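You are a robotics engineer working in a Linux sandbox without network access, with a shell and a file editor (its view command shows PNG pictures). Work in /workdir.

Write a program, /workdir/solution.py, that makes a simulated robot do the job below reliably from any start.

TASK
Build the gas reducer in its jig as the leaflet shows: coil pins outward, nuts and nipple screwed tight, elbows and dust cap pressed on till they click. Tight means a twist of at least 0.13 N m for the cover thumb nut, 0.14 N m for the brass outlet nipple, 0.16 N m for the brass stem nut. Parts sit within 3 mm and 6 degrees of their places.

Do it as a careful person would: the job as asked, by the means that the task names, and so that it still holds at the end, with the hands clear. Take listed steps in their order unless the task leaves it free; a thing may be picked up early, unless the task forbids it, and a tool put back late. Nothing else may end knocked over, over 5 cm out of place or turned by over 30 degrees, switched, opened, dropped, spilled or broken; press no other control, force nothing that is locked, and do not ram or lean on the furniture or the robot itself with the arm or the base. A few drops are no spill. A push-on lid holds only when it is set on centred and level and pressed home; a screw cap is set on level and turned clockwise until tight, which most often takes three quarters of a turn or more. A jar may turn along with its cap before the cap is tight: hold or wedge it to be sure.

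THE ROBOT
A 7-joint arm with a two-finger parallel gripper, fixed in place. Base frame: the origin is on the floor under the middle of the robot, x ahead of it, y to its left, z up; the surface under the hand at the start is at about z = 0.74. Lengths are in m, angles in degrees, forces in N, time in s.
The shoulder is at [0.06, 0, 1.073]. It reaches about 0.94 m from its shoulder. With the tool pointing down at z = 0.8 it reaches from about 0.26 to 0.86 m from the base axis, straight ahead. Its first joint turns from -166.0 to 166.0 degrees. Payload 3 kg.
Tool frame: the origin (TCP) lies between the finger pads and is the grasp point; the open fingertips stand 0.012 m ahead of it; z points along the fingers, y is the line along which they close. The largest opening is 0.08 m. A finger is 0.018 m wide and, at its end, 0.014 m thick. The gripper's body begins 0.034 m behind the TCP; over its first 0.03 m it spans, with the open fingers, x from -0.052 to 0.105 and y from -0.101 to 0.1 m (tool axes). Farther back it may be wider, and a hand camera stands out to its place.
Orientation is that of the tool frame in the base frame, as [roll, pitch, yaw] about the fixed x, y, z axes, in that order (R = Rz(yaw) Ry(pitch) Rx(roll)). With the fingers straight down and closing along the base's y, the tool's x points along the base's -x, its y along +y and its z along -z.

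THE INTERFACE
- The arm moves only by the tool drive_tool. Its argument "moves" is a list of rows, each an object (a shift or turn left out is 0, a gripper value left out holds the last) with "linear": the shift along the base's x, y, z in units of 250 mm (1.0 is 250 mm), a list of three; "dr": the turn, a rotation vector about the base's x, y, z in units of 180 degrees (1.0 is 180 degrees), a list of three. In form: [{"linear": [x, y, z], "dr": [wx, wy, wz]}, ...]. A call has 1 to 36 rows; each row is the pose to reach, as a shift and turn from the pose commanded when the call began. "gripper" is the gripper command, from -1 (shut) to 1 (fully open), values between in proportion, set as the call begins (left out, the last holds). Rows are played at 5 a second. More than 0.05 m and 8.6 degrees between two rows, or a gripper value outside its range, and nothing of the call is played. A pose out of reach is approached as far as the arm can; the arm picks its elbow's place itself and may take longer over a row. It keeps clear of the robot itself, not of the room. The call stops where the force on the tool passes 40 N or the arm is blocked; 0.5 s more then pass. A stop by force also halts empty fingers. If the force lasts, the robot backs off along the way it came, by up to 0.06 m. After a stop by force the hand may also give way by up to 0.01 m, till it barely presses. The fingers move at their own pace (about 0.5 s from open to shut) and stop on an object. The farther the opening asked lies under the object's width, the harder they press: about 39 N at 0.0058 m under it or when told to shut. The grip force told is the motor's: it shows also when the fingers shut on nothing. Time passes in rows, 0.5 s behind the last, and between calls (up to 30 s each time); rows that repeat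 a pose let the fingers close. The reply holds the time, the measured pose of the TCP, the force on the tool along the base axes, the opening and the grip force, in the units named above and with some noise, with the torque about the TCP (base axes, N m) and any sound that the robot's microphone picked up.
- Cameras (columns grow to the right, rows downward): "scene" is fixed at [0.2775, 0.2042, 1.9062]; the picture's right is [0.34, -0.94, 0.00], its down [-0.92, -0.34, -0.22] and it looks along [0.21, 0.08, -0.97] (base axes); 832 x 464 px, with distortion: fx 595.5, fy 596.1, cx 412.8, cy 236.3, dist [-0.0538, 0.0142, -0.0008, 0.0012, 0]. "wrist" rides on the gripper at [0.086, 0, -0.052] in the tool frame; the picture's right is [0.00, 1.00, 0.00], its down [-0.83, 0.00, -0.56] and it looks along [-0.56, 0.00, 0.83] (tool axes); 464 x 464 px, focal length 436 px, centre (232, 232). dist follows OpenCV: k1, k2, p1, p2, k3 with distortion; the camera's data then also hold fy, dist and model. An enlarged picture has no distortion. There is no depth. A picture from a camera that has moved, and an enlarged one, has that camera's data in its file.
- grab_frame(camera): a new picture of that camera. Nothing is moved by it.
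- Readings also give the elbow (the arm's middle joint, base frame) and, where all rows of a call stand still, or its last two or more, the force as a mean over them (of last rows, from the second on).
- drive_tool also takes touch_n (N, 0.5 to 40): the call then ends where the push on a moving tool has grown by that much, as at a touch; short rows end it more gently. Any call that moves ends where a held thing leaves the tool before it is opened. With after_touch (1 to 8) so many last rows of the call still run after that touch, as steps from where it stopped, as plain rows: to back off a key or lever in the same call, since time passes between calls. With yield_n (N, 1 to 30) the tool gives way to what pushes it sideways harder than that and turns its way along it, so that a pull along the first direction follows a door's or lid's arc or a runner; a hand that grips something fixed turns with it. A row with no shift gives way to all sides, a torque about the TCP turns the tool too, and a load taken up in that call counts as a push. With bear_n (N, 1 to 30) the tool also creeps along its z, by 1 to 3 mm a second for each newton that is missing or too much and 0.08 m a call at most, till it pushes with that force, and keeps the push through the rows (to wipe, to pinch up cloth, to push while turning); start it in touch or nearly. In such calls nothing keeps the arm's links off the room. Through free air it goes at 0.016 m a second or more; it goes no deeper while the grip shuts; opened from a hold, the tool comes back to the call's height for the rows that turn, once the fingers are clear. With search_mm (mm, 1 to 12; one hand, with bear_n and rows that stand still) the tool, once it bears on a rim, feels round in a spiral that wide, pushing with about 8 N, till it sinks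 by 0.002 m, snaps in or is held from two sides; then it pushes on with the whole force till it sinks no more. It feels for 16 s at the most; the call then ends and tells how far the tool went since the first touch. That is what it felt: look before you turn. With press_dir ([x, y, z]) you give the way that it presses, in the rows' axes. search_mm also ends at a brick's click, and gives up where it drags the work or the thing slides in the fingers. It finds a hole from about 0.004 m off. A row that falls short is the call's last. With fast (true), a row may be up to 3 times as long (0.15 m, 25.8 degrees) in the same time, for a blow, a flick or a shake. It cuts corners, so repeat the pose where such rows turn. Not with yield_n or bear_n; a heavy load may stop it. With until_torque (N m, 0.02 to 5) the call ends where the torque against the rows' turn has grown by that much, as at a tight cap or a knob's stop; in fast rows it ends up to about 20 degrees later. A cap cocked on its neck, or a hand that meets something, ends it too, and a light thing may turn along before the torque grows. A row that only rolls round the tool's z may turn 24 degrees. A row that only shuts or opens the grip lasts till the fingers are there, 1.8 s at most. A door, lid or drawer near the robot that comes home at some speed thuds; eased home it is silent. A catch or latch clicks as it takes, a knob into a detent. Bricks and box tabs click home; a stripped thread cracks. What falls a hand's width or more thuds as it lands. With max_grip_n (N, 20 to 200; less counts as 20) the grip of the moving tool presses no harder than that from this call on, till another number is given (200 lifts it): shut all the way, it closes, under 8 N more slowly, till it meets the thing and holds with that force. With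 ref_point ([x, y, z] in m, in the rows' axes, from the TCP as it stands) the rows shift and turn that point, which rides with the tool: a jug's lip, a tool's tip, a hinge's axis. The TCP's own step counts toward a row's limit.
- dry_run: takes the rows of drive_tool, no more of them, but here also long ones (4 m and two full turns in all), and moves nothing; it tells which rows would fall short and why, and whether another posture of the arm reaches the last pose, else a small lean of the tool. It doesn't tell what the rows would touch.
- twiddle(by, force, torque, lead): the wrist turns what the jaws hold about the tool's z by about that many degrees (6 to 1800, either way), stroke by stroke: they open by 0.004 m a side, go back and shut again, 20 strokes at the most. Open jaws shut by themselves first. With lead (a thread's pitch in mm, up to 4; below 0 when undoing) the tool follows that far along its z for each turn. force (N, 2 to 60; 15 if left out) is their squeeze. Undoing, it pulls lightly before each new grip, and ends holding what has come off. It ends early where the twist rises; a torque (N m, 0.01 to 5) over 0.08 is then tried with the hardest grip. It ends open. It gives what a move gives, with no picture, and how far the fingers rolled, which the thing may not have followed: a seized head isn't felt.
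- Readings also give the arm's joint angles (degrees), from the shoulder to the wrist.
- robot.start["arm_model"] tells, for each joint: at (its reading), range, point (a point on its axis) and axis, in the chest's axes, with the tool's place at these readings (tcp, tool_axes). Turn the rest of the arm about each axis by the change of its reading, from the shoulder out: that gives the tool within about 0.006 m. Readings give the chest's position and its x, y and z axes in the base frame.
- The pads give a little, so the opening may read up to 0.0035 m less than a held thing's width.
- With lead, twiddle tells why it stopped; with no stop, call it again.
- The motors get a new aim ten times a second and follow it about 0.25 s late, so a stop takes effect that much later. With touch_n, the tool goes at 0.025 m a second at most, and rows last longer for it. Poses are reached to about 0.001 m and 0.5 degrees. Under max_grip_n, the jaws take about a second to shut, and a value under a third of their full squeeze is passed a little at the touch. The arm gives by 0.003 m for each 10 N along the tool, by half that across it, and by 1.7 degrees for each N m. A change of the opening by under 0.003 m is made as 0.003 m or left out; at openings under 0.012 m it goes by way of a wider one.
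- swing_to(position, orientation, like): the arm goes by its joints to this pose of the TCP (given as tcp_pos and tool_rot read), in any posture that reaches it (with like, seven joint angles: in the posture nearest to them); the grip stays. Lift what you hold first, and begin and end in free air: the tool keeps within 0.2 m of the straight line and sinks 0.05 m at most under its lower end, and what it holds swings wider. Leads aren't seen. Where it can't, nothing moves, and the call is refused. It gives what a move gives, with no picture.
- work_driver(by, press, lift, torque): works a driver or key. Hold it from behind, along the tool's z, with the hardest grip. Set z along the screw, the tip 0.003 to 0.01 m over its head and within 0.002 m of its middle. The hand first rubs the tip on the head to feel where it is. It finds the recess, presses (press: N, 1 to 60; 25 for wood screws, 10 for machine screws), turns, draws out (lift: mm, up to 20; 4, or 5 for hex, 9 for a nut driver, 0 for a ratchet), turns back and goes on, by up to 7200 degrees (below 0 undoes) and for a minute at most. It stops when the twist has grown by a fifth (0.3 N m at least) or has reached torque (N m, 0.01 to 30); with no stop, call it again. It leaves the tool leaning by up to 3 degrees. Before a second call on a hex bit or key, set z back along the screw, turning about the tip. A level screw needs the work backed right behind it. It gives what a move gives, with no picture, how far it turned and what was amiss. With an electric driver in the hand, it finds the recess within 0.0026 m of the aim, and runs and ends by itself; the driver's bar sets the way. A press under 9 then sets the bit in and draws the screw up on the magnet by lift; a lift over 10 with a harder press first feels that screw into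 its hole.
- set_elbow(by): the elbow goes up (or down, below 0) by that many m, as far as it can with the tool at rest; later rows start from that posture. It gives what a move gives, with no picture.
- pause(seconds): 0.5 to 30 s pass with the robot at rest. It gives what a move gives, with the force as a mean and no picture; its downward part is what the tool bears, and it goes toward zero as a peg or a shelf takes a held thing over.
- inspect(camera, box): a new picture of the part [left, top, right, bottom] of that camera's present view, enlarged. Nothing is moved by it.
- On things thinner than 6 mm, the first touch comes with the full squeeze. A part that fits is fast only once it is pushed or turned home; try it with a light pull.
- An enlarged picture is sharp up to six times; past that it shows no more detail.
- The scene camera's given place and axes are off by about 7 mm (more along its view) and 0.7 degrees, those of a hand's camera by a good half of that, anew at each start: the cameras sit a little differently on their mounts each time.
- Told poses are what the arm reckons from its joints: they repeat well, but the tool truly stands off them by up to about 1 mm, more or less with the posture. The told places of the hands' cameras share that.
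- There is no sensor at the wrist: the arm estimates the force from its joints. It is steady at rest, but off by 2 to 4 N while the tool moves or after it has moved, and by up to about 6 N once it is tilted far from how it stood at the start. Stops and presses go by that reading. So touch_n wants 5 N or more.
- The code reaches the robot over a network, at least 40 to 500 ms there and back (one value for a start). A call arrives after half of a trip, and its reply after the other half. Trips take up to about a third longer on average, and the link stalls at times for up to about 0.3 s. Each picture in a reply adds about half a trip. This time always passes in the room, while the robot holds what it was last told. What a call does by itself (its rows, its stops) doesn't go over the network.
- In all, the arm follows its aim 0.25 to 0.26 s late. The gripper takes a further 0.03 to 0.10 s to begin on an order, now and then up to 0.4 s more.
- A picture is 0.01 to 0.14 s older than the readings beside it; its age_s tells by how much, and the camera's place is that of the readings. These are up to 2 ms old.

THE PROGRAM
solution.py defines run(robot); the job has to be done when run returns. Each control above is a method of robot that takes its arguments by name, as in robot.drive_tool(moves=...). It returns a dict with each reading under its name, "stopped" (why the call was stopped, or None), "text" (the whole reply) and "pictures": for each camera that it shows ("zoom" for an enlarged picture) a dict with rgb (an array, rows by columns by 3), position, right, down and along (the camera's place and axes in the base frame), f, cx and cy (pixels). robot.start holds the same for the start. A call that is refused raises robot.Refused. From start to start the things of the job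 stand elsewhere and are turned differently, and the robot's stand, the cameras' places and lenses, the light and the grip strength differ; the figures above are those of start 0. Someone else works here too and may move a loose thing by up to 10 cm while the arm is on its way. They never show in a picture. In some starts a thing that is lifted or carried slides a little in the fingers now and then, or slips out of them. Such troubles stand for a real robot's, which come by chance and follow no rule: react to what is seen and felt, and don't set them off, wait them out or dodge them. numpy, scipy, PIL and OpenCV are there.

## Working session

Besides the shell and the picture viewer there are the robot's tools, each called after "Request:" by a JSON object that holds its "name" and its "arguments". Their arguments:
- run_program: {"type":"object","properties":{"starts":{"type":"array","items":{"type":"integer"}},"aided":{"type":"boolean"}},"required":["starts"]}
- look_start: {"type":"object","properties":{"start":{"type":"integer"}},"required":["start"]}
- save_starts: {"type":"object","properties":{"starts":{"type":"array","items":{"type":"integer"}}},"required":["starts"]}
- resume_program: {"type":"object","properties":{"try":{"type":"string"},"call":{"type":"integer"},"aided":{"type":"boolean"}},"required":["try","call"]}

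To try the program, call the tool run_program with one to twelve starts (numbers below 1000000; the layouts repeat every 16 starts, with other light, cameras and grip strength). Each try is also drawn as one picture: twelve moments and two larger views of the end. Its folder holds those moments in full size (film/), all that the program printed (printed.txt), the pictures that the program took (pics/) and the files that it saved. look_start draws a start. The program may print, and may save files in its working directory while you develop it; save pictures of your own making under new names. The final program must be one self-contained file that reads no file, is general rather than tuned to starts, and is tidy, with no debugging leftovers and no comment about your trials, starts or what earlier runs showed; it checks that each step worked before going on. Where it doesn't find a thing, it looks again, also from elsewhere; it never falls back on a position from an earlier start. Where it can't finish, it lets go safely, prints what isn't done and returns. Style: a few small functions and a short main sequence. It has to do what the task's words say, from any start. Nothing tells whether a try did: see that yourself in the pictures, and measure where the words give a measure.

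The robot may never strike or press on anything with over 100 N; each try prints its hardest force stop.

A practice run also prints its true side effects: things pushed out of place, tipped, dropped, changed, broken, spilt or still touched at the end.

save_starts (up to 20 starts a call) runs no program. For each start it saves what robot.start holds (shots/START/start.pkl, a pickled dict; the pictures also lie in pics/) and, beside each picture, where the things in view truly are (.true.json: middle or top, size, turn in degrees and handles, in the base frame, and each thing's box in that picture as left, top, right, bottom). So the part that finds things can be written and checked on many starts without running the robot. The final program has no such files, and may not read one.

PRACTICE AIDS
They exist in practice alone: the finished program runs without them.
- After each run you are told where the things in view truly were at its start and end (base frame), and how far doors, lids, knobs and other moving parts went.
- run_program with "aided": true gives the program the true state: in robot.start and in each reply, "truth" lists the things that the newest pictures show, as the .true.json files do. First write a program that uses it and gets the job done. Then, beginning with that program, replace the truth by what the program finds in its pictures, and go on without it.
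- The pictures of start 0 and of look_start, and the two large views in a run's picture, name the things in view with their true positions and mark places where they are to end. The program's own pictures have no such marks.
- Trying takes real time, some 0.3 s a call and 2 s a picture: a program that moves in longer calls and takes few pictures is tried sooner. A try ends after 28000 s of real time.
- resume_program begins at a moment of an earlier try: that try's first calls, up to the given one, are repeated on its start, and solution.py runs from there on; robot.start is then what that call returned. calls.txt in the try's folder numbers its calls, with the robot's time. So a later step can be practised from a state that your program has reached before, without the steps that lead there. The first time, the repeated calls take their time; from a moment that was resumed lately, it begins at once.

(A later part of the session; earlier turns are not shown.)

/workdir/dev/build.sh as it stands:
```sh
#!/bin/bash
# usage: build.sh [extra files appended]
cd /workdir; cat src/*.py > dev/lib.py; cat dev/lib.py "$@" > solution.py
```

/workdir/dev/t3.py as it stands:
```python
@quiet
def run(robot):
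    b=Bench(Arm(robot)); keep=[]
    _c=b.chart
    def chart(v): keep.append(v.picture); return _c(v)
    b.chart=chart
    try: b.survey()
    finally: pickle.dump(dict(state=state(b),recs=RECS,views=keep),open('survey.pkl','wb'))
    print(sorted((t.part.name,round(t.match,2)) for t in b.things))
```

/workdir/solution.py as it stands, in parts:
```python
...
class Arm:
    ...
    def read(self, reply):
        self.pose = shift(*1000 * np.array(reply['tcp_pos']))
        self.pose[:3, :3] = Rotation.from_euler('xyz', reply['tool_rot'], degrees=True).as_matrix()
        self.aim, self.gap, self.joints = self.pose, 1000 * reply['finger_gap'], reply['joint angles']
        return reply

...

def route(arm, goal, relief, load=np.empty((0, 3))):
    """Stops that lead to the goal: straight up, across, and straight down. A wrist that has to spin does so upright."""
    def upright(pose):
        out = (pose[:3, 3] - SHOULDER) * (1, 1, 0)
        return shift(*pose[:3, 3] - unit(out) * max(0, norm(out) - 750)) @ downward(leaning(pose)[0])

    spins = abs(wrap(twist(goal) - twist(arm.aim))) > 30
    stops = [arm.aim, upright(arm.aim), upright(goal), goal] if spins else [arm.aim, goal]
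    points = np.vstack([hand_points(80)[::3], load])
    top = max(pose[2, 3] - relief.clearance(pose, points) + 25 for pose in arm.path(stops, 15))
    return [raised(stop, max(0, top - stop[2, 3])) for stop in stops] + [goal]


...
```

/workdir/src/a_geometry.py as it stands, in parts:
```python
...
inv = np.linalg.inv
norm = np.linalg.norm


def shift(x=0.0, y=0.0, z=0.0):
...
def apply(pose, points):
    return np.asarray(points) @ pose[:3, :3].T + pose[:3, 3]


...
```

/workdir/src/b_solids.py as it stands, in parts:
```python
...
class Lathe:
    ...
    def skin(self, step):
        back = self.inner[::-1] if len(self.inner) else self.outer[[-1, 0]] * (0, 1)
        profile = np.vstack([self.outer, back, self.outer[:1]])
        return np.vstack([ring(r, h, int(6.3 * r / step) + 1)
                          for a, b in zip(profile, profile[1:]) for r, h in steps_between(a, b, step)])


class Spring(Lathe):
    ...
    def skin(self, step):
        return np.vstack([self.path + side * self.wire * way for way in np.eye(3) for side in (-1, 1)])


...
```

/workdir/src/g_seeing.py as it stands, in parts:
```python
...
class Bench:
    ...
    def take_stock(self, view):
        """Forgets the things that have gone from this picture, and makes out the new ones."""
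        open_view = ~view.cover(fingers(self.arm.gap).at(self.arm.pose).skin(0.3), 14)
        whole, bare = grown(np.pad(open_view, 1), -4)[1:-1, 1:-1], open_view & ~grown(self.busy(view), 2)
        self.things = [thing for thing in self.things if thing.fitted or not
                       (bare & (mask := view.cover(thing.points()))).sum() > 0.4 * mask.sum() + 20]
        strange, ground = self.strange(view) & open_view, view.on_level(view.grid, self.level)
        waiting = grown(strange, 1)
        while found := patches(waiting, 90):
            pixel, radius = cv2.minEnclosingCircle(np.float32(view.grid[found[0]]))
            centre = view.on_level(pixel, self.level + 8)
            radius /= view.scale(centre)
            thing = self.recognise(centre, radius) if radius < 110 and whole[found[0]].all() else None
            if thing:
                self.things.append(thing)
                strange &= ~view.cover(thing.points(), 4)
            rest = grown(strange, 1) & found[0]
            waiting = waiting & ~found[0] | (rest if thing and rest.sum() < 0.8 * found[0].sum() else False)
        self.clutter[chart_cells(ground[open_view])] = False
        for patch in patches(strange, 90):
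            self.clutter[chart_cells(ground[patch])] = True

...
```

View /workdir/pics/a.png

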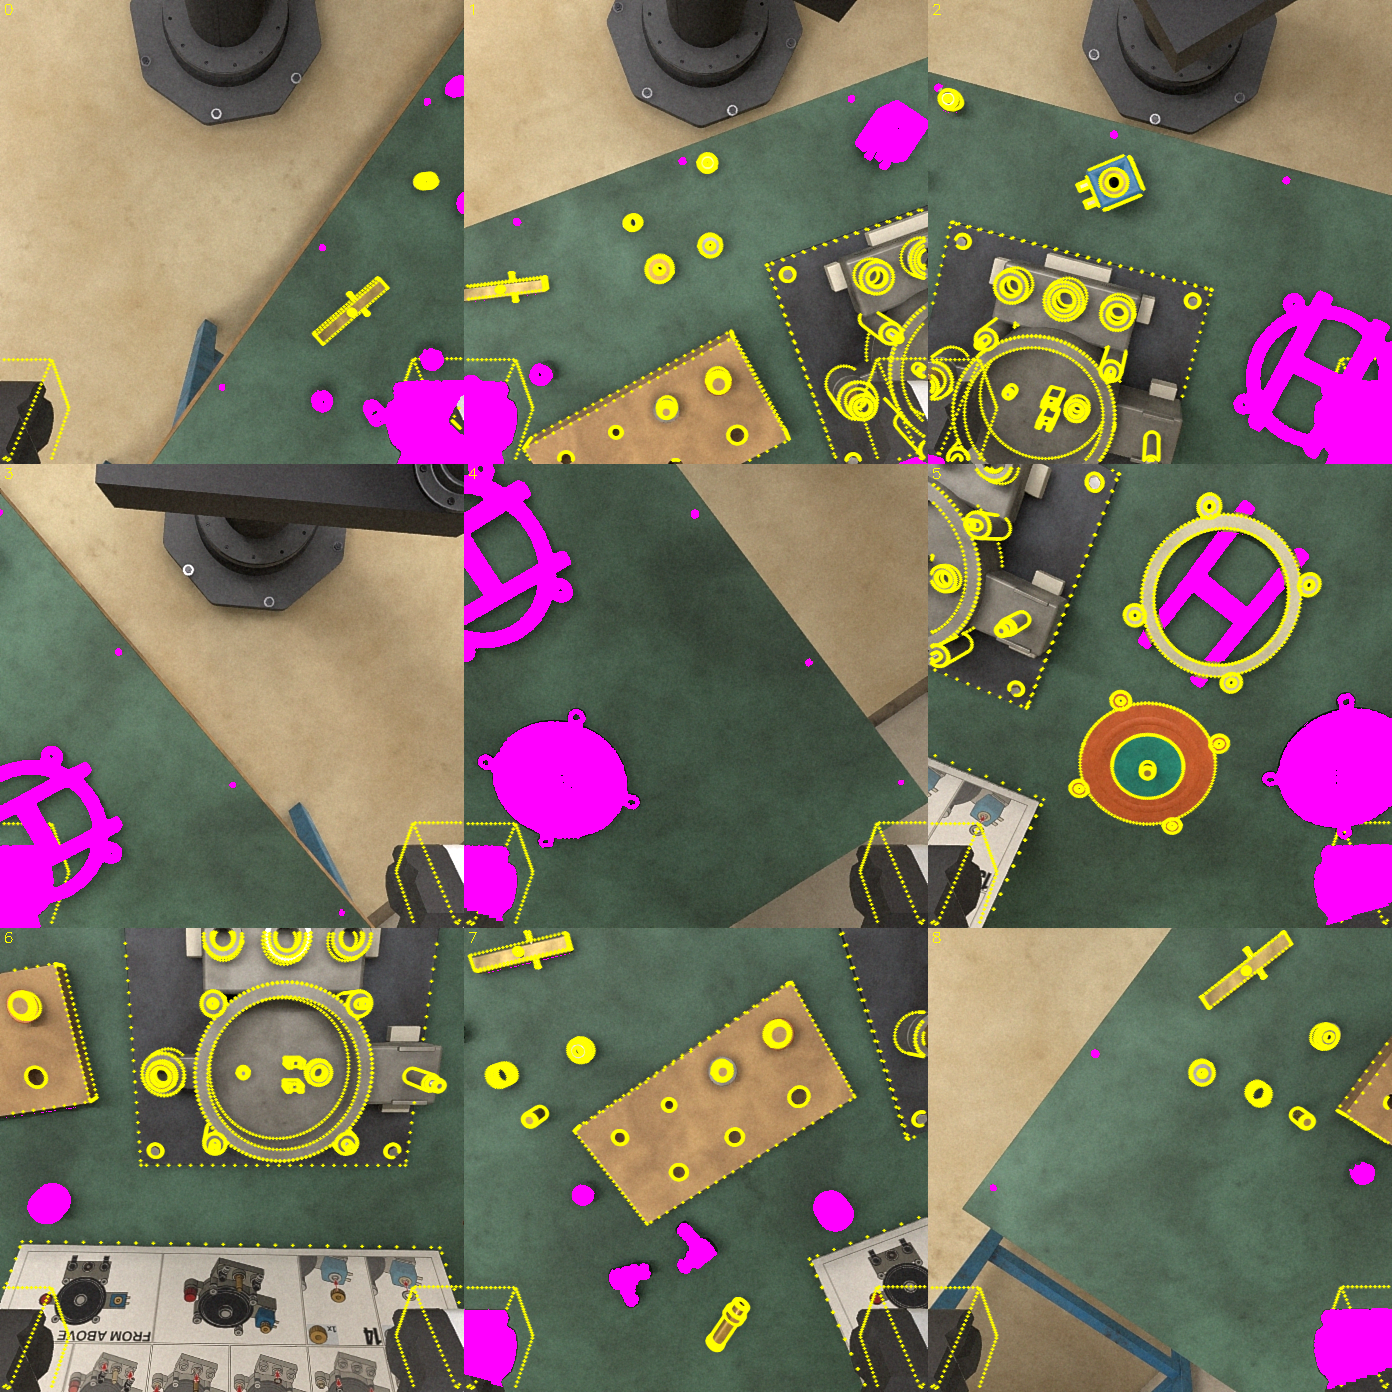

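```bash
cd /workdir && sed -i 's/skin(0.3), 14)/skin(0.3), 4)/' src/g_seeing.py && bash dev/build.sh dev/hooks.py dev/t3.py
```

```text
(no output)
```

Request:
{"name": "run_program", "arguments": {"starts": [0,1,2,3,4,5,6,7,8,9,10,11]}}

```text
start 0: the program ran to its end; ended at 0 s after 2 calls; force stops 0; side effects: none; picture: runs/014_start0/film.png
truly, at the start (base frame, m): brass valve seat middle [0.69, -0.011, 0.749], turned 5.0 degrees; narrow lever spring middle [0.505, 0.212, 0.749], turned 70.0 degrees; rocker lever middle [0.606, 0.08, 0.746], turned 161.0 degrees; lugged cover gasket middle [0.221, 0.484, 0.753], turned -35.0 degrees; main diaphragm middle [0.341, 0.606, 0.748], turned -48.0 degrees; wide cover spring middle [0.541, 0.25, 0.75], turned 120.0 degrees; domed cover middle [0.163, 0.707, 0.754], turned -62.0 degrees; copper outlet washer middle [0.637, 0.267, 0.77], turned -44.0 degrees; gauze inlet strainer middle [0.653, 0.421, 0.746], turned 135.0 degrees; blue reducer coil middle [0.455, 0.168, 0.76], turned -83.0 degrees; steel coil washer middle [0.675, 0.23, 0.77], turned -44.0 degrees; cover thumb nut middle [0.39, 0.231, 0.748], turned 50.0 degrees; cover thumb nut middle [0.76, -0.052, 0.748], turned -18.0 degrees; cover thumb nut middle [0.707, 0.059, 0.748], turned 162.0 degrees; cover thumb nut middle [0.553, 0.161, 0.748], turned 99.0 degrees; water elbow middle [0.868, 0.289, 0.75], turned -54.0 degrees
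truly, at the end (base frame, m): brass valve seat middle [0.69, -0.011, 0.749], turned 5.0 degrees; narrow lever spring middle [0.505, 0.212, 0.749], turned 70.0 degrees; rocker lever middle [0.606, 0.08, 0.746], turned 161.0 degrees; lugged cover gasket middle [0.221, 0.484, 0.753], turned -35.0 degrees; main diaphragm middle [0.341, 0.606, 0.748], turned -48.0 degrees; wide cover spring middle [0.541, 0.25, 0.75], turned 120.0 degrees; domed cover middle [0.163, 0.707, 0.754], turned -62.0 degrees; copper outlet washer middle [0.637, 0.267, 0.77], turned -44.0 degrees; gauze inlet strainer middle [0.653, 0.421, 0.746], turned 135.0 degrees; blue reducer coil middle [0.455, 0.168, 0.76], turned -83.0 degrees; steel coil washer middle [0.675, 0.23, 0.77], turned -44.0 degrees; cover thumb nut middle [0.39, 0.231, 0.748], turned 50.0 degrees; cover thumb nut middle [0.76, -0.052, 0.748], turned -18.0 degrees; cover thumb nut middle [0.707, 0.059, 0.748], turned 162.0 degrees; cover thumb nut middle [0.553, 0.161, 0.748], turned 99.0 degrees; water elbow middle [0.868, 0.289, 0.75], turned -54.0 degrees
    return _nx.concatenate(arrs, 0, dtype=dtype, casting=casting)
           ~~~~~~~~~~~~~~~^^^^^^^^^^^^^^^^^^^^^^^^^^^^^^^^^^^^^^^
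ValueError: need at least one array to concatenate

start 1: the program ran to its end; ended at 0 s after 2 calls; force stops 0; side effects: none; picture: runs/014_start1/film.png
truly, at the start (base frame, m): brass valve seat middle [0.714, -0.131, 0.749], turned -19.0 degrees; narrow lever spring middle [0.783, -0.095, 0.749], turned -62.0 degrees; rocker lever middle [0.485, -0.01, 0.746], turned -53.0 degrees; lugged cover gasket middle [0.222, 0.358, 0.753], turned -48.0 degrees; main diaphragm middle [0.357, 0.557, 0.748], turned 143.0 degrees; wide cover spring middle [0.351, 0.166, 0.75], turned 93.0 degrees; domed cover middle [0.085, 0.521, 0.754], turned 25.0 degrees; copper outlet washer middle [0.631, 0.136, 0.77], turned -45.0 degrees; gauze inlet strainer middle [0.6, 0.367, 0.755], turned 103.0 degrees; blue reducer coil middle [0.275, 0.217, 0.76], turned 69.0 degrees; steel coil washer middle [0.668, 0.099, 0.77], turned -45.0 degrees; cover thumb nut middle [0.717, -0.039, 0.748], turned 12.0 degrees; cover thumb nut middle [0.544, -0.069, 0.748], turned 35.0 degrees; cover thumb nut middle [0.434, 0.057, 0.748], turned 62.0 degrees; cover thumb nut middle [0.466, 0.084, 0.748], turned -166.0 degrees; water elbow middle [0.566, 0.111, 0.75], turned 125.0 degrees
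truly, at the end (base frame, m): brass valve seat middle [0.714, -0.131, 0.749], turned -19.0 degrees; narrow lever spring middle [0.783, -0.095, 0.749], turned -62.0 degrees; rocker lever middle [0.485, -0.01, 0.746], turned -53.0 degrees; lugged cover gasket middle [0.222, 0.358, 0.753], turned -48.0 degrees; main diaphragm middle [0.357, 0.557, 0.748], turned 143.0 degrees; wide cover spring middle [0.351, 0.166, 0.75], turned 93.0 degrees; domed cover middle [0.085, 0.521, 0.754], turned 25.0 degrees; copper outlet washer middle [0.631, 0.136, 0.77], turned -45.0 degrees; gauze inlet strainer middle [0.6, 0.367, 0.755], turned 103.0 degrees; blue reducer coil middle [0.275, 0.217, 0.76], turned 69.0 degrees; steel coil washer middle [0.668, 0.099, 0.77], turned -45.0 degrees; cover thumb nut middle [0.717, -0.039, 0.748], turned 12.0 degrees; cover thumb nut middle [0.544, -0.069, 0.748], turned 35.0 degrees; cover thumb nut middle [0.434, 0.057, 0.748], turned 62.0 degrees; cover thumb nut middle [0.466, 0.084, 0.748], turned -166.0 degrees; water elbow middle [0.566, 0.111, 0.75], turned 125.0 degrees
    return _nx.concatenate(arrs, 0, dtype=dtype, casting=casting)
           ~~~~~~~~~~~~~~~^^^^^^^^^^^^^^^^^^^^^^^^^^^^^^^^^^^^^^^
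ValueError: need at least one array to concatenate

start 2: the program ran to its end; ended at 0 s after 2 calls; force stops 0; side effects: none; picture: runs/014_start2/film.png
truly, at the start (base frame, m): brass valve seat middle [0.359, 0.154, 0.749], turned -170.0 degrees; narrow lever spring middle [0.437, 0.114, 0.749], turned -119.0 degrees; rocker lever middle [0.545, 0.031, 0.746], turned -58.0 degrees; lugged cover gasket middle [0.197, 0.54, 0.753], turned -55.0 degrees; main diaphragm middle [0.314, 0.674, 0.748], turned -45.0 degrees; wide cover spring middle [0.644, 0.038, 0.75], turned -3.0 degrees; domed cover middle [0.129, 0.746, 0.754], turned -147.0 degrees; copper outlet washer middle [0.532, 0.245, 0.77], turned -36.0 degrees; gauze inlet strainer middle [0.669, 0.074, 0.755], turned 63.0 degrees; blue reducer coil middle [0.274, 0.289, 0.76], turned 82.0 degrees; steel coil washer middle [0.574, 0.214, 0.77], turned -36.0 degrees; cover thumb nut middle [0.601, 0.096, 0.748], turned -137.0 degrees; cover thumb nut middle [0.622, -0.01, 0.748], turned 82.0 degrees; cover thumb nut middle [0.729, 0.133, 0.748], turned 38.0 degrees; cover thumb nut middle [0.424, 0.188, 0.748], turned -40.0 degrees; water elbow middle [0.809, 0.209, 0.75], turned 36.0 degrees
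truly, at the end (base frame, m): brass valve seat middle [0.359, 0.154, 0.749], turned -170.0 degrees; narrow lever spring middle [0.437, 0.114, 0.749], turned -119.0 degrees; rocker lever middle [0.545, 0.031, 0.746], turned -58.0 degrees; lugged cover gasket middle [0.197, 0.54, 0.753], turned -55.0 degrees; main diaphragm middle [0.314, 0.674, 0.748], turned -45.0 degrees; wide cover spring middle [0.644, 0.038, 0.75], turned -3.0 degrees; domed cover middle [0.129, 0.746, 0.754], turned -147.0 degrees; copper outlet washer middle [0.532, 0.245, 0.77], turned -36.0 degrees; gauze inlet strainer middle [0.669, 0.074, 0.755], turned 63.0 degrees; blue reducer coil middle [0.274, 0.289, 0.76], turned 82.0 degrees; steel coil washer middle [0.574, 0.214, 0.77], turned -36.0 degrees; cover thumb nut middle [0.601, 0.096, 0.748], turned -137.0 degrees; cover thumb nut middle [0.622, -0.01, 0.748], turned 82.0 degrees; cover thumb nut middle [0.729, 0.133, 0.748], turned 38.0 degrees; cover thumb nut middle [0.424, 0.188, 0.748], turned -40.0 degrees; water elbow middle [0.809, 0.209, 0.75], turned 36.0 degrees
    return _nx.concatenate(arrs, 0, dtype=dtype, casting=casting)
           ~~~~~~~~~~~~~~~^^^^^^^^^^^^^^^^^^^^^^^^^^^^^^^^^^^^^^^
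ValueError: need at least one array to concatenate

start 3: the program ran to its end; ended at 1 s after 2 calls; force stops 0; side effects: none; picture: runs/014_start3/film.png
truly, at the start (base frame, m): brass valve seat middle [0.776, 0.214, 0.749], turned 148.0 degrees; narrow lever spring middle [0.553, 0.013, 0.749], turned -18.0 degrees; rocker lever middle [0.459, 0.165, 0.746], turned 17.0 degrees; lugged cover gasket middle [0.13, 0.49, 0.753], turned -40.0 degrees; main diaphragm middle [0.241, 0.631, 0.748], turned 46.0 degrees; wide cover spring middle [0.69, 0.099, 0.75], turned 52.0 degrees; domed cover middle [0.074, 0.703, 0.754], turned 30.0 degrees; copper outlet washer middle [0.56, 0.277, 0.77], turned -45.0 degrees; gauze inlet strainer middle [0.434, 0.077, 0.755], turned 18.0 degrees; blue reducer coil middle [0.573, 0.449, 0.76], turned 32.0 degrees; steel coil washer middle [0.597, 0.24, 0.77], turned -45.0 degrees; cover thumb nut middle [0.681, 0.037, 0.748], turned -60.0 degrees; cover thumb nut middle [0.18, 0.374, 0.748], turned 123.0 degrees; cover thumb nut middle [0.53, 0.076, 0.748], turned -81.0 degrees; cover thumb nut middle [0.345, 0.201, 0.748], turned -160.0 degrees; water elbow middle [0.501, 0.524, 0.75], turned 110.0 degrees
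truly, at the end (base frame, m): brass valve seat middle [0.776, 0.214, 0.749], turned 148.0 degrees; narrow lever spring middle [0.553, 0.013, 0.749], turned -18.0 degrees; rocker lever middle [0.459, 0.165, 0.746], turned 17.0 degrees; lugged cover gasket middle [0.13, 0.49, 0.753], turned -40.0 degrees; main diaphragm middle [0.241, 0.631, 0.748], turned 46.0 degrees; wide cover spring middle [0.69, 0.099, 0.75], turned 52.0 degrees; domed cover middle [0.074, 0.703, 0.754], turned 30.0 degrees; copper outlet washer middle [0.56, 0.277, 0.77], turned -45.0 degrees; gauze inlet strainer middle [0.434, 0.077, 0.755], turned 18.0 degrees; blue reducer coil middle [0.573, 0.449, 0.76], turned 32.0 degrees; steel coil washer middle [0.597, 0.24, 0.77], turned -45.0 degrees; cover thumb nut middle [0.681, 0.037, 0.748], turned -60.0 degrees; cover thumb nut middle [0.18, 0.374, 0.748], turned 123.0 degrees; cover thumb nut middle [0.53, 0.076, 0.748], turned -81.0 degrees; cover thumb nut middle [0.345, 0.201, 0.748], turned -160.0 degrees; water elbow middle [0.501, 0.524, 0.75], turned 110.0 degrees
    return _nx.concatenate(arrs, 0, dtype=dtype, casting=casting)
           ~~~~~~~~~~~~~~~^^^^^^^^^^^^^^^^^^^^^^^^^^^^^^^^^^^^^^^
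ValueError: need at least one array to concatenate

start 4: the program ran to its end; ended at 0 s after 2 calls; force stops 0; side effects: none; picture: runs/014_start4/film.png
truly, at the start (base frame, m): brass valve seat middle [0.605, 0.474, 0.747], turned -42.0 degrees; narrow lever spring middle [0.828, 0.071, 0.749], turned -78.0 degrees; rocker lever middle [0.786, -0.071, 0.746], turned 32.0 degrees; lugged cover gasket middle [0.226, 0.47, 0.753], turned -39.0 degrees; main diaphragm middle [0.389, 0.634, 0.748], turned -18.0 degrees; wide cover spring middle [0.887, 0.234, 0.75], turned -123.0 degrees; domed cover middle [0.205, 0.751, 0.754], turned 108.0 degrees; copper outlet washer middle [0.666, 0.242, 0.77], turned -45.0 degrees; gauze inlet strainer middle [0.687, 0.136, 0.755], turned 124.0 degrees; blue reducer coil middle [0.738, 0.367, 0.76], turned -46.0 degrees; steel coil washer middle [0.704, 0.204, 0.77], turned -45.0 degrees; cover thumb nut middle [0.729, -0.134, 0.748], turned 37.0 degrees; cover thumb nut middle [0.74, 0.062, 0.748], turned -133.0 degrees; cover thumb nut middle [0.537, 0.169, 0.748], turned 14.0 degrees; cover thumb nut middle [0.723, -0.046, 0.748], turned -94.0 degrees; water elbow middle [0.678, 0.008, 0.75], turned 100.0 degrees
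truly, at the end (base frame, m): brass valve seat middle [0.605, 0.474, 0.747], turned -42.0 degrees; narrow lever spring middle [0.828, 0.071, 0.749], turned -78.0 degrees; rocker lever middle [0.786, -0.071, 0.746], turned 32.0 degrees; lugged cover gasket middle [0.226, 0.47, 0.753], turned -39.0 degrees; main diaphragm middle [0.389, 0.634, 0.748], turned -18.0 degrees; wide cover spring middle [0.887, 0.234, 0.75], turned -123.0 degrees; domed cover middle [0.205, 0.751, 0.754], turned 108.0 degrees; copper outlet washer middle [0.666, 0.242, 0.77], turned -45.0 degrees; gauze inlet strainer middle [0.687, 0.136, 0.755], turned 124.0 degrees; blue reducer coil middle [0.738, 0.367, 0.76], turned -46.0 degrees; steel coil washer middle [0.704, 0.204, 0.77], turned -45.0 degrees; cover thumb nut middle [0.729, -0.134, 0.748], turned 37.0 degrees; cover thumb nut middle [0.74, 0.062, 0.748], turned -133.0 degrees; cover thumb nut middle [0.537, 0.169, 0.748], turned 14.0 degrees; cover thumb nut middle [0.723, -0.046, 0.748], turned -94.0 degrees; water elbow middle [0.678, 0.008, 0.75], turned 100.0 degrees
    return _nx.concatenate(arrs, 0, dtype=dtype, casting=casting)
           ~~~~~~~~~~~~~~~^^^^^^^^^^^^^^^^^^^^^^^^^^^^^^^^^^^^^^^
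ValueError: need at least one array to concatenate

start 5: the program ran to its end; ended at 1 s after 2 calls; force stops 0; side effects: none; picture: runs/014_start5/film.png
truly, at the start (base frame, m): brass valve seat middle [0.797, 0.267, 0.749], turned 103.0 degrees; narrow lever spring middle [0.555, 0.499, 0.749], turned 112.0 degrees; rocker lever middle [0.441, 0.138, 0.746], turned 23.0 degrees; lugged cover gasket middle [0.187, 0.432, 0.753], turned -46.0 degrees; main diaphragm middle [0.344, 0.604, 0.748], turned -49.0 degrees; wide cover spring middle [0.722, 0.356, 0.75], turned 1.0 degrees; domed cover middle [0.16, 0.675, 0.754], turned 111.0 degrees; copper outlet washer middle [0.595, 0.242, 0.77], turned -45.0 degrees; gauze inlet strainer middle [0.711, 0.045, 0.755], turned -65.0 degrees; blue reducer coil middle [0.563, 0.039, 0.76], turned 67.0 degrees; steel coil washer middle [0.633, 0.204, 0.77], turned -45.0 degrees; cover thumb nut middle [0.617, 0.072, 0.748], turned -30.0 degrees; cover thumb nut middle [0.583, 0.134, 0.748], turned 170.0 degrees; cover thumb nut middle [0.326, 0.253, 0.748], turned 111.0 degrees; cover thumb nut middle [0.881, 0.193, 0.748], turned -165.0 degrees; water elbow middle [0.738, 0.257, 0.75], turned -38.0 degrees
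truly, at the end (base frame, m): brass valve seat middle [0.797, 0.267, 0.749], turned 103.0 degrees; narrow lever spring middle [0.555, 0.499, 0.749], turned 112.0 degrees; rocker lever middle [0.441, 0.138, 0.746], turned 23.0 degrees; lugged cover gasket middle [0.187, 0.432, 0.753], turned -46.0 degrees; main diaphragm middle [0.344, 0.604, 0.748], turned -49.0 degrees; wide cover spring middle [0.722, 0.356, 0.75], turned 1.0 degrees; domed cover middle [0.16, 0.675, 0.754], turned 111.0 degrees; copper outlet washer middle [0.595, 0.242, 0.77], turned -45.0 degrees; gauze inlet strainer middle [0.711, 0.045, 0.755], turned -65.0 degrees; blue reducer coil middle [0.563, 0.039, 0.76], turned 67.0 degrees; steel coil washer middle [0.633, 0.204, 0.77], turned -45.0 degrees; cover thumb nut middle [0.617, 0.072, 0.748], turned -30.0 degrees; cover thumb nut middle [0.583, 0.134, 0.748], turned 170.0 degrees; cover thumb nut middle [0.326, 0.253, 0.748], turned 111.0 degrees; cover thumb nut middle [0.881, 0.193, 0.748], turned -165.0 degrees; water elbow middle [0.738, 0.257, 0.75], turned -38.0 degrees
    return _nx.concatenate(arrs, 0, dtype=dtype, casting=casting)
           ~~~~~~~~~~~~~~~^^^^^^^^^^^^^^^^^^^^^^^^^^^^^^^^^^^^^^^
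ValueError: need at least one array to concatenate

start 6: the program ran to its end; ended at 1 s after 2 calls; force stops 0; side effects: none; picture: runs/014_start6/film.png
truly, at the start (base frame, m): brass valve seat middle [0.723, 0.033, 0.749], turned 48.0 degrees; narrow lever spring middle [0.305, 0.374, 0.749], turned 159.0 degrees; rocker lever middle [0.427, 0.185, 0.746], turned -38.0 degrees; lugged cover gasket middle [0.197, 0.53, 0.753], turned -25.0 degrees; main diaphragm middle [0.382, 0.633, 0.748], turned -62.0 degrees; wide cover spring middle [0.343, 0.335, 0.75], turned 35.0 degrees; domed cover middle [0.233, 0.777, 0.754], turned 44.0 degrees; copper outlet washer middle [0.631, 0.277, 0.77], turned -45.0 degrees; gauze inlet strainer middle [0.774, 0.054, 0.755], turned -10.0 degrees; blue reducer coil middle [0.649, 0.464, 0.76], turned -152.0 degrees; steel coil washer middle [0.668, 0.24, 0.77], turned -45.0 degrees; cover thumb nut middle [0.322, 0.296, 0.748], turned 100.0 degrees; cover thumb nut middle [0.505, 0.198, 0.748], turned 3.0 degrees; cover thumb nut middle [0.541, 0.221, 0.748], turned -165.0 degrees; cover thumb nut middle [0.4, 0.261, 0.748], turned 126.0 degrees; water elbow middle [0.581, 0.141, 0.75], turned 91.0 degrees
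truly, at the end (base frame, m): brass valve seat middle [0.723, 0.033, 0.749], turned 48.0 degrees; narrow lever spring middle [0.305, 0.374, 0.749], turned 159.0 degrees; rocker lever middle [0.427, 0.185, 0.746], turned -38.0 degrees; lugged cover gasket middle [0.197, 0.53, 0.753], turned -25.0 degrees; main diaphragm middle [0.382, 0.633, 0.748], turned -62.0 degrees; wide cover spring middle [0.343, 0.335, 0.75], turned 35.0 degrees; domed cover middle [0.233, 0.777, 0.754], turned 44.0 degrees; copper outlet washer middle [0.631, 0.277, 0.77], turned -45.0 degrees; gauze inlet strainer middle [0.774, 0.054, 0.755], turned -10.0 degrees; blue reducer coil middle [0.649, 0.464, 0.76], turned -152.0 degrees; steel coil washer middle [0.668, 0.24, 0.77], turned -45.0 degrees; cover thumb nut middle [0.322, 0.296, 0.748], turned 100.0 degrees; cover thumb nut middle [0.505, 0.198, 0.748], turned 3.0 degrees; cover thumb nut middle [0.541, 0.221, 0.748], turned -165.0 degrees; cover thumb nut middle [0.4, 0.261, 0.748], turned 126.0 degrees; water elbow middle [0.581, 0.141, 0.75], turned 91.0 degrees
    return _nx.concatenate(arrs, 0, dtype=dtype, casting=casting)
           ~~~~~~~~~~~~~~~^^^^^^^^^^^^^^^^^^^^^^^^^^^^^^^^^^^^^^^
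ValueError: need at least one array to concatenate

start 7: the program ran to its end; ended at 0 s after 2 calls; force stops 0; side effects: none; picture: runs/014_start7/film.png
truly, at the start (base frame, m): brass valve seat middle [0.442, -0.384, 0.749], turned 114.0 degrees; narrow lever spring middle [0.563, -0.344, 0.749], turned 103.0 degrees; rocker lever middle [0.727, 0.054, 0.746], turned 81.0 degrees; lugged cover gasket middle [0.474, 0.221, 0.753], turned -94.0 degrees; main diaphragm middle [0.675, 0.242, 0.748], turned -114.0 degrees; wide cover spring middle [0.451, -0.336, 0.75], turned 25.0 degrees; domed cover middle [0.583, 0.427, 0.754], turned 92.0 degrees; copper outlet washer middle [0.635, -0.188, 0.77], turned -92.0 degrees; gauze inlet strainer middle [0.362, -0.215, 0.755], turned -92.0 degrees; blue reducer coil middle [0.443, -0.267, 0.76], turned -131.0 degrees; steel coil washer middle [0.634, -0.241, 0.77], turned -92.0 degrees; cover thumb nut middle [0.505, -0.343, 0.748], turned -130.0 degrees; cover thumb nut middle [0.4, 0.005, 0.748], turned -106.0 degrees; cover thumb nut middle [0.375, -0.063, 0.748], turned -33.0 degrees; cover thumb nut middle [0.596, -0.452, 0.748], turned 35.0 degrees; water elbow middle [0.713, -0.062, 0.75], turned -21.0 degrees
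truly, at the end (base frame, m): brass valve seat middle [0.442, -0.384, 0.749], turned 114.0 degrees; narrow lever spring middle [0.563, -0.344, 0.749], turned 103.0 degrees; rocker lever middle [0.727, 0.054, 0.746], turned 81.0 degrees; lugged cover gasket middle [0.474, 0.221, 0.753], turned -94.0 degrees; main diaphragm middle [0.675, 0.242, 0.748], turned -114.0 degrees; wide cover spring middle [0.451, -0.336, 0.75], turned 25.0 degrees; domed cover middle [0.583, 0.427, 0.754], turned 92.0 degrees; copper outlet washer middle [0.635, -0.188, 0.77], turned -92.0 degrees; gauze inlet strainer middle [0.362, -0.215, 0.755], turned -92.0 degrees; blue reducer coil middle [0.443, -0.267, 0.76], turned -131.0 degrees; steel coil washer middle [0.634, -0.241, 0.77], turned -92.0 degrees; cover thumb nut middle [0.505, -0.343, 0.748], turned -130.0 degrees; cover thumb nut middle [0.4, 0.005, 0.748], turned -106.0 degrees; cover thumb nut middle [0.375, -0.063, 0.748], turned -33.0 degrees; cover thumb nut middle [0.596, -0.452, 0.748], turned 35.0 degrees; water elbow middle [0.713, -0.062, 0.75], turned -21.0 degrees
    return _nx.concatenate(arrs, 0, dtype=dtype, casting=casting)
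           ~~~~~~~~~~~~~~~^^^^^^^^^^^^^^^^^^^^^^^^^^^^^^^^^^^^^^^
ValueError: need at least one array to concatenate

start 8: the program ran to its end; ended at 1 s after 2 calls; force stops 0; side effects: none; picture: runs/014_start8/film.png
truly, at the start (base frame, m): brass valve seat middle [0.749, 0.295, 0.749], turned -33.0 degrees; narrow lever spring middle [0.666, 0.387, 0.749], turned 121.0 degrees; rocker lever middle [0.697, -0.179, 0.746], turned 138.0 degrees; lugged cover gasket middle [0.265, 0.398, 0.753], turned -36.0 degrees; main diaphragm middle [0.408, 0.526, 0.748], turned 130.0 degrees; wide cover spring middle [0.593, 0.055, 0.75], turned 159.0 degrees; domed cover middle [0.19, 0.64, 0.754], turned -6.0 degrees; copper outlet washer middle [0.666, 0.171, 0.77], turned -45.0 degrees; gauze inlet strainer middle [0.535, 0.02, 0.755], turned -10.0 degrees; blue reducer coil middle [0.309, 0.265, 0.76], turned 80.0 degrees; steel coil washer middle [0.704, 0.134, 0.77], turned -45.0 degrees; cover thumb nut middle [0.512, 0.106, 0.748], turned 36.0 degrees; cover thumb nut middle [0.805, 0.285, 0.748], turned -174.0 degrees; cover thumb nut middle [0.79, 0.234, 0.748], turned -19.0 degrees; cover thumb nut middle [0.898, 0.049, 0.748], turned -51.0 degrees; water elbow middle [0.452, 0.136, 0.75], turned 42.0 degrees
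truly, at the end (base frame, m): brass valve seat middle [0.749, 0.295, 0.749], turned -33.0 degrees; narrow lever spring middle [0.666, 0.387, 0.749], turned 121.0 degrees; rocker lever middle [0.697, -0.179, 0.746], turned 138.0 degrees; lugged cover gasket middle [0.265, 0.398, 0.753], turned -36.0 degrees; main diaphragm middle [0.408, 0.526, 0.748], turned 130.0 degrees; wide cover spring middle [0.593, 0.055, 0.75], turned 159.0 degrees; domed cover middle [0.19, 0.64, 0.754], turned -6.0 degrees; copper outlet washer middle [0.666, 0.171, 0.77], turned -45.0 degrees; gauze inlet strainer middle [0.535, 0.02, 0.755], turned -10.0 degrees; blue reducer coil middle [0.309, 0.265, 0.76], turned 80.0 degrees; steel coil washer middle [0.704, 0.134, 0.77], turned -45.0 degrees; cover thumb nut middle [0.512, 0.106, 0.748], turned 36.0 degrees; cover thumb nut middle [0.805, 0.285, 0.748], turned -174.0 degrees; cover thumb nut middle [0.79, 0.234, 0.748], turned -19.0 degrees; cover thumb nut middle [0.898, 0.049, 0.748], turned -51.0 degrees; water elbow middle [0.452, 0.136, 0.75], turned 42.0 degrees
    return _nx.concatenate(arrs, 0, dtype=dtype, casting=casting)
           ~~~~~~~~~~~~~~~^^^^^^^^^^^^^^^^^^^^^^^^^^^^^^^^^^^^^^^
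ValueError: need at least one array to concatenate

start 9: the program ran to its end; ended at 1 s after 2 calls; force stops 0; side effects: none; picture: runs/014_start9/film.png
truly, at the start (base frame, m): brass valve seat middle [0.557, 0.447, 0.749], turned -145.0 degrees; narrow lever spring middle [0.63, 0.075, 0.749], turned -31.0 degrees; rocker lever middle [0.799, 0.151, 0.746], turned -15.0 degrees; lugged cover gasket middle [0.162, 0.5, 0.753], turned -45.0 degrees; main diaphragm middle [0.294, 0.609, 0.748], turned -57.0 degrees; wide cover spring middle [0.735, 0.022, 0.75], turned -95.0 degrees; domed cover middle [0.068, 0.639, 0.754], turned 135.0 degrees; copper outlet washer middle [0.605, 0.306, 0.77], turned -46.0 degrees; gauze inlet strainer middle [0.493, 0.195, 0.755], turned -125.0 degrees; blue reducer coil middle [0.307, 0.25, 0.76], turned 113.0 degrees; steel coil washer middle [0.642, 0.268, 0.77], turned -46.0 degrees; cover thumb nut middle [0.611, -0.062, 0.748], turned -66.0 degrees; cover thumb nut middle [0.48, 0.243, 0.748], turned -21.0 degrees; cover thumb nut middle [0.504, -0.005, 0.748], turned -124.0 degrees; cover thumb nut middle [0.546, 0.072, 0.748], turned -161.0 degrees; water elbow middle [0.503, 0.304, 0.751], turned 17.0 degrees
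truly, at the end (base frame, m): brass valve seat middle [0.557, 0.447, 0.749], turned -145.0 degrees; narrow lever spring middle [0.63, 0.075, 0.749], turned -31.0 degrees; rocker lever middle [0.799, 0.151, 0.746], turned -15.0 degrees; lugged cover gasket middle [0.162, 0.5, 0.753], turned -45.0 degrees; main diaphragm middle [0.294, 0.609, 0.748], turned -57.0 degrees; wide cover spring middle [0.735, 0.022, 0.75], turned -95.0 degrees; domed cover middle [0.068, 0.639, 0.754], turned 135.0 degrees; copper outlet washer middle [0.605, 0.306, 0.77], turned -46.0 degrees; gauze inlet strainer middle [0.493, 0.195, 0.755], turned -125.0 degrees; blue reducer coil middle [0.307, 0.25, 0.76], turned 113.0 degrees; steel coil washer middle [0.642, 0.268, 0.77], turned -46.0 degrees; cover thumb nut middle [0.611, -0.062, 0.748], turned -66.0 degrees; cover thumb nut middle [0.48, 0.243, 0.748], turned -21.0 degrees; cover thumb nut middle [0.504, -0.005, 0.748], turned -124.0 degrees; cover thumb nut middle [0.546, 0.072, 0.748], turned -161.0 degrees; water elbow middle [0.503, 0.304, 0.751], turned 17.0 degrees
    return _nx.concatenate(arrs, 0, dtype=dtype, casting=casting)
           ~~~~~~~~~~~~~~~^^^^^^^^^^^^^^^^^^^^^^^^^^^^^^^^^^^^^^^
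ValueError: need at least one array to concatenate

start 10: the program ran to its end; ended at 1 s after 2 calls; force stops 0; side effects: none; picture: runs/014_start10/film.png
truly, at the start (base frame, m): brass valve seat middle [0.747, 0.151, 0.749], turned 24.0 degrees; narrow lever spring middle [0.716, 0.359, 0.749], turned 119.0 degrees; rocker lever middle [0.492, 0.3, 0.746], turned 140.0 degrees; lugged cover gasket middle [0.158, 0.568, 0.753], turned -39.0 degrees; main diaphragm middle [0.276, 0.725, 0.748], turned -48.0 degrees; wide cover spring middle [0.335, 0.346, 0.75], turned 41.0 degrees; domed cover middle [0.152, 0.823, 0.754], turned 47.0 degrees; copper outlet washer middle [0.558, 0.321, 0.77], turned -42.0 degrees; gauze inlet strainer middle [0.56, 0.199, 0.755], turned -41.0 degrees; blue reducer coil middle [0.277, 0.326, 0.76], turned -156.0 degrees; steel coil washer middle [0.598, 0.285, 0.77], turned -42.0 degrees; cover thumb nut middle [0.539, 0.105, 0.748], turned 20.0 degrees; cover thumb nut middle [0.571, 0.496, 0.748], turned -86.0 degrees; cover thumb nut middle [0.618, 0.446, 0.748], turned 120.0 degrees; cover thumb nut middle [0.507, 0.205, 0.748], turned 17.0 degrees; water elbow middle [0.797, 0.249, 0.75], turned 146.0 degrees
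truly, at the end (base frame, m): brass valve seat middle [0.747, 0.151, 0.749], turned 24.0 degrees; narrow lever spring middle [0.716, 0.359, 0.749], turned 119.0 degrees; rocker lever middle [0.492, 0.3, 0.746], turned 140.0 degrees; lugged cover gasket middle [0.158, 0.568, 0.753], turned -39.0 degrees; main diaphragm middle [0.276, 0.725, 0.748], turned -48.0 degrees; wide cover spring middle [0.335, 0.346, 0.75], turned 41.0 degrees; domed cover middle [0.152, 0.823, 0.754], turned 47.0 degrees; copper outlet washer middle [0.558, 0.321, 0.77], turned -42.0 degrees; gauze inlet strainer middle [0.56, 0.199, 0.755], turned -41.0 degrees; blue reducer coil middle [0.277, 0.326, 0.76], turned -156.0 degrees; steel coil washer middle [0.598, 0.285, 0.77], turned -42.0 degrees; cover thumb nut middle [0.539, 0.105, 0.748], turned 20.0 degrees; cover thumb nut middle [0.571, 0.496, 0.748], turned -86.0 degrees; cover thumb nut middle [0.618, 0.446, 0.748], turned 120.0 degrees; cover thumb nut middle [0.507, 0.205, 0.748], turned 17.0 degrees; water elbow middle [0.797, 0.249, 0.75], turned 146.0 degrees
    return _nx.concatenate(arrs, 0, dtype=dtype, casting=casting)
           ~~~~~~~~~~~~~~~^^^^^^^^^^^^^^^^^^^^^^^^^^^^^^^^^^^^^^^
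ValueError: need at least one array to concatenate

start 11: the program ran to its end; ended at 0 s after 2 calls; force stops 0; side effects: none; picture: runs/014_start11/film.png
truly, at the start (base frame, m): brass valve seat middle [0.491, 0.229, 0.749], turned 5.0 degrees; narrow lever spring middle [0.85, 0.177, 0.749], turned -31.0 degrees; rocker lever middle [0.579, 0.015, 0.746], turned -26.0 degrees; lugged cover gasket middle [0.179, 0.439, 0.753], turned -44.0 degrees; main diaphragm middle [0.244, 0.684, 0.748], turned 152.0 degrees; wide cover spring middle [0.525, 0.252, 0.75], turned 140.0 degrees; domed cover middle [0.05, 0.549, 0.754], turned 148.0 degrees; copper outlet washer middle [0.56, 0.206, 0.77], turned -45.0 degrees; gauze inlet strainer middle [0.342, 0.155, 0.755], turned 162.0 degrees; blue reducer coil middle [0.274, 0.214, 0.76], turned -71.0 degrees; steel coil washer middle [0.598, 0.169, 0.77], turned -45.0 degrees; cover thumb nut middle [0.492, 0.041, 0.748], turned -2.0 degrees; cover thumb nut middle [0.813, 0.112, 0.748], turned 136.0 degrees; cover thumb nut middle [0.72, 0.052, 0.748], turned -149.0 degrees; cover thumb nut middle [0.373, 0.181, 0.748], turned -65.0 degrees; water elbow middle [0.762, 0.218, 0.75], turned 38.0 degrees
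truly, at the end (base frame, m): brass valve seat middle [0.491, 0.229, 0.749], turned 5.0 degrees; narrow lever spring middle [0.85, 0.177, 0.749], turned -31.0 degrees; rocker lever middle [0.579, 0.015, 0.746], turned -26.0 degrees; lugged cover gasket middle [0.179, 0.439, 0.753], turned -44.0 degrees; main diaphragm middle [0.244, 0.684, 0.748], turned 152.0 degrees; wide cover spring middle [0.525, 0.252, 0.75], turned 140.0 degrees; domed cover middle [0.05, 0.549, 0.754], turned 148.0 degrees; copper outlet washer middle [0.56, 0.206, 0.77], turned -45.0 degrees; gauze inlet strainer middle [0.342, 0.155, 0.755], turned 162.0 degrees; blue reducer coil middle [0.274, 0.214, 0.76], turned -71.0 degrees; steel coil washer middle [0.598, 0.169, 0.77], turned -45.0 degrees; cover thumb nut middle [0.492, 0.041, 0.748], turned -2.0 degrees; cover thumb nut middle [0.813, 0.112, 0.748], turned 136.0 degrees; cover thumb nut middle [0.72, 0.052, 0.748], turned -149.0 degrees; cover thumb nut middle [0.373, 0.181, 0.748], turned -65.0 degrees; water elbow middle [0.762, 0.218, 0.75], turned 38.0 degrees
    return _nx.concatenate(arrs, 0, dtype=dtype, casting=casting)
           ~~~~~~~~~~~~~~~^^^^^^^^^^^^^^^^^^^^^^^^^^^^^^^^^^^^^^^
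ValueError: need at least one array to concatenate
```

```bash
cd /workdir; ls runs | tail -12; for d in runs/014_*; do echo $d; grep -E "calib|END|Trouble|Error" $d/log.txt; done; cat runs/014_start0/log.txt
```

```text
014_start0
014_start1
014_start10
014_start11
014_start2
014_start3
014_start4
014_start5
014_start6
014_start7
014_start8
014_start9
runs/014_start0
ValueError: need at least one array to concatenate
END real 2 cpu 0 robot 0
runs/014_start1
ValueError: need at least one array to concatenate
END real 1 cpu 0 robot 0
runs/014_start10
ValueError: need at least one array to concatenate
END real 2 cpu 0 robot 0
runs/014_start11
ValueError: need at least one array to concatenate
END real 3 cpu 0 robot 0
runs/014_start2
ValueError: need at least one array to concatenate
END real 2 cpu 0 robot 0
runs/014_start3
ValueError: need at least one array to concatenate
END real 2 cpu 0 robot 0
runs/014_start4
ValueError: need at least one array to concatenate
END real 2 cpu 0 robot 0
runs/014_start5
ValueError: need at least one array to concatenate
END real 2 cpu 0 robot 0
runs/014_start6
ValueError: need at least one array to concatenate
END real 4 cpu 0 robot 0
runs/014_start7
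ValueError: need at least one array to concatenate
END real 3 cpu 0 robot 0
runs/014_start8
ValueError: need at least one array to concatenate
END real 2 cpu 0 robot 0
runs/014_start9
ValueError: need at least one array to concatenate
END real 2 cpu 0 robot 0
Traceback (most recent call last):
  File "solution.py", line 1045, in run
    try: f(robot)
         ~^^^^^^^
  File "solution.py", line 1055, in run
    try: b.survey()
         ~~~~~~~~^^
  File "solution.py", line 975, in survey
    views = list(self.sweep(SPOTS))
  File "solution.py", line 903, in sweep
    self.travel(spots.pop(min(choice, key=lambda i: norm((spots[i][1] - self.arm.pose)[:3, 3])))[1], gap=80)
    ~~~~~~~~~~~^^^^^^^^^^^^^^^^^^^^^^^^^^^^^^^^^^^^^^^^^^^^^^^^^^^^^^^^^^^^^^^^^^^^^^^^^^^^^^^^^^^^^^^^^^^^^
  File "solution.py", line 874, in travel
    self.arm.go(*route(self.arm, goal, relief or self.relief(), load), gap=gap)
                                                 ~~~~~~~~~~~^^
  File "solution.py", line 871, in relief
    return Relief(ground).plus(self.shapes(without).skin(1.2))
                               ~~~~~~~~~~~~~~~~~~~~~~~~~^^^^^
  File "solution.py", line 220, in skin
    return np.vstack([apply(own, solid.skin(step)) for solid, own, _ in self.solids])
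           ~~~~~~~~~^^^^^^^^^^^^^^^^^^^^^^^^^^^^^^^^^^^^^^^^^^^^^^^^^^^^^^^^^^^^^^^^^
ValueError: need at least one array to concatenate
END real 2 cpu 0 robot 0
```

```bash
cd /workdir && python - <<'E'
p='src/b_solids.py'; s=open(p).read()
s=s.replace("return np.vstack([apply(own, solid.skin(step)) for solid, own, _ in self.solids])","return np.vstack([NOTHING] + [apply(own, solid.skin(step)) for solid, own, _ in self.solids])")
open(p,'w').write(s)
p='src/a_geometry.py'; s=open(p).read()
s=s.replace("norm = np.linalg.norm\n","norm = np.linalg.norm\nNOTHING = np.empty((0, 3))\n")
open(p,'w').write(s)
E
sed -i 's/load=np.empty((0, 3))/load=NOTHING/' src/*.py; bash dev/build.sh dev/hooks.py dev/t3.py; python -m pyflakes solution.py 2>&1 | head
```

```text
python3.13: No module named pyflakes
```

Request:
{"name": "run_program", "arguments": {"starts": [5]}}

```text
start 5: the program ran to its end; ended at 195 s after 91 calls; force stops 0; side effects: none; picture: runs/015_start5/film.png
truly, at the start (base frame, m): brass valve seat middle [0.797, 0.267, 0.749], turned 103.0 degrees; narrow lever spring middle [0.555, 0.499, 0.749], turned 112.0 degrees; rocker lever middle [0.441, 0.138, 0.746], turned 23.0 degrees; lugged cover gasket middle [0.187, 0.432, 0.753], turned -46.0 degrees; main diaphragm middle [0.344, 0.604, 0.748], turned -49.0 degrees; wide cover spring middle [0.722, 0.356, 0.75], turned 1.0 degrees; domed cover middle [0.16, 0.675, 0.754], turned 111.0 degrees; copper outlet washer middle [0.595, 0.242, 0.77], turned -45.0 degrees; gauze inlet strainer middle [0.711, 0.045, 0.755], turned -65.0 degrees; blue reducer coil middle [0.563, 0.039, 0.76], turned 67.0 degrees; steel coil washer middle [0.633, 0.204, 0.77], turned -45.0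 degrees; cover thumb nut middle [0.617, 0.072, 0.748], turned -30.0 degrees; cover thumb nut middle [0.583, 0.134, 0.748], turned 170.0 degrees; cover thumb nut middle [0.326, 0.253, 0.748], turned 111.0 degrees; cover thumb nut middle [0.881, 0.193, 0.748], turned -165.0 degrees; water elbow middle [0.738, 0.257, 0.75], turned -38.0 degrees
truly, at the end (base frame, m): brass valve seat middle [0.797, 0.267, 0.749], turned 103.0 degrees; narrow lever spring middle [0.555, 0.499, 0.749], turned 112.0 degrees; rocker lever middle [0.441, 0.138, 0.746], turned 23.0 degrees; lugged cover gasket middle [0.187, 0.432, 0.753], turned -46.0 degrees; main diaphragm middle [0.344, 0.604, 0.748], turned -49.0 degrees; wide cover spring middle [0.722, 0.356, 0.75], turned 1.0 degrees; domed cover middle [0.16, 0.675, 0.754], turned 111.0 degrees; copper outlet washer middle [0.595, 0.242, 0.77], turned -45.0 degrees; gauze inlet strainer middle [0.711, 0.045, 0.755], turned -65.0 degrees; blue reducer coil middle [0.563, 0.039, 0.76], turned 67.0 degrees; steel coil washer middle [0.633, 0.204, 0.77], turned -45.0 degrees; cover thumb nut middle [0.617, 0.072, 0.748], turned -30.0 degrees; cover thumb nut middle [0.583, 0.134, 0.748], turned 170.0 degrees; cover thumb nut middle [0.326, 0.253, 0.748], turned 111.0 degrees; cover thumb nut middle [0.881, 0.193, 0.748], turned -165.0 degrees; water elbow middle [0.738, 0.257, 0.75], turned -38.0 degrees
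```

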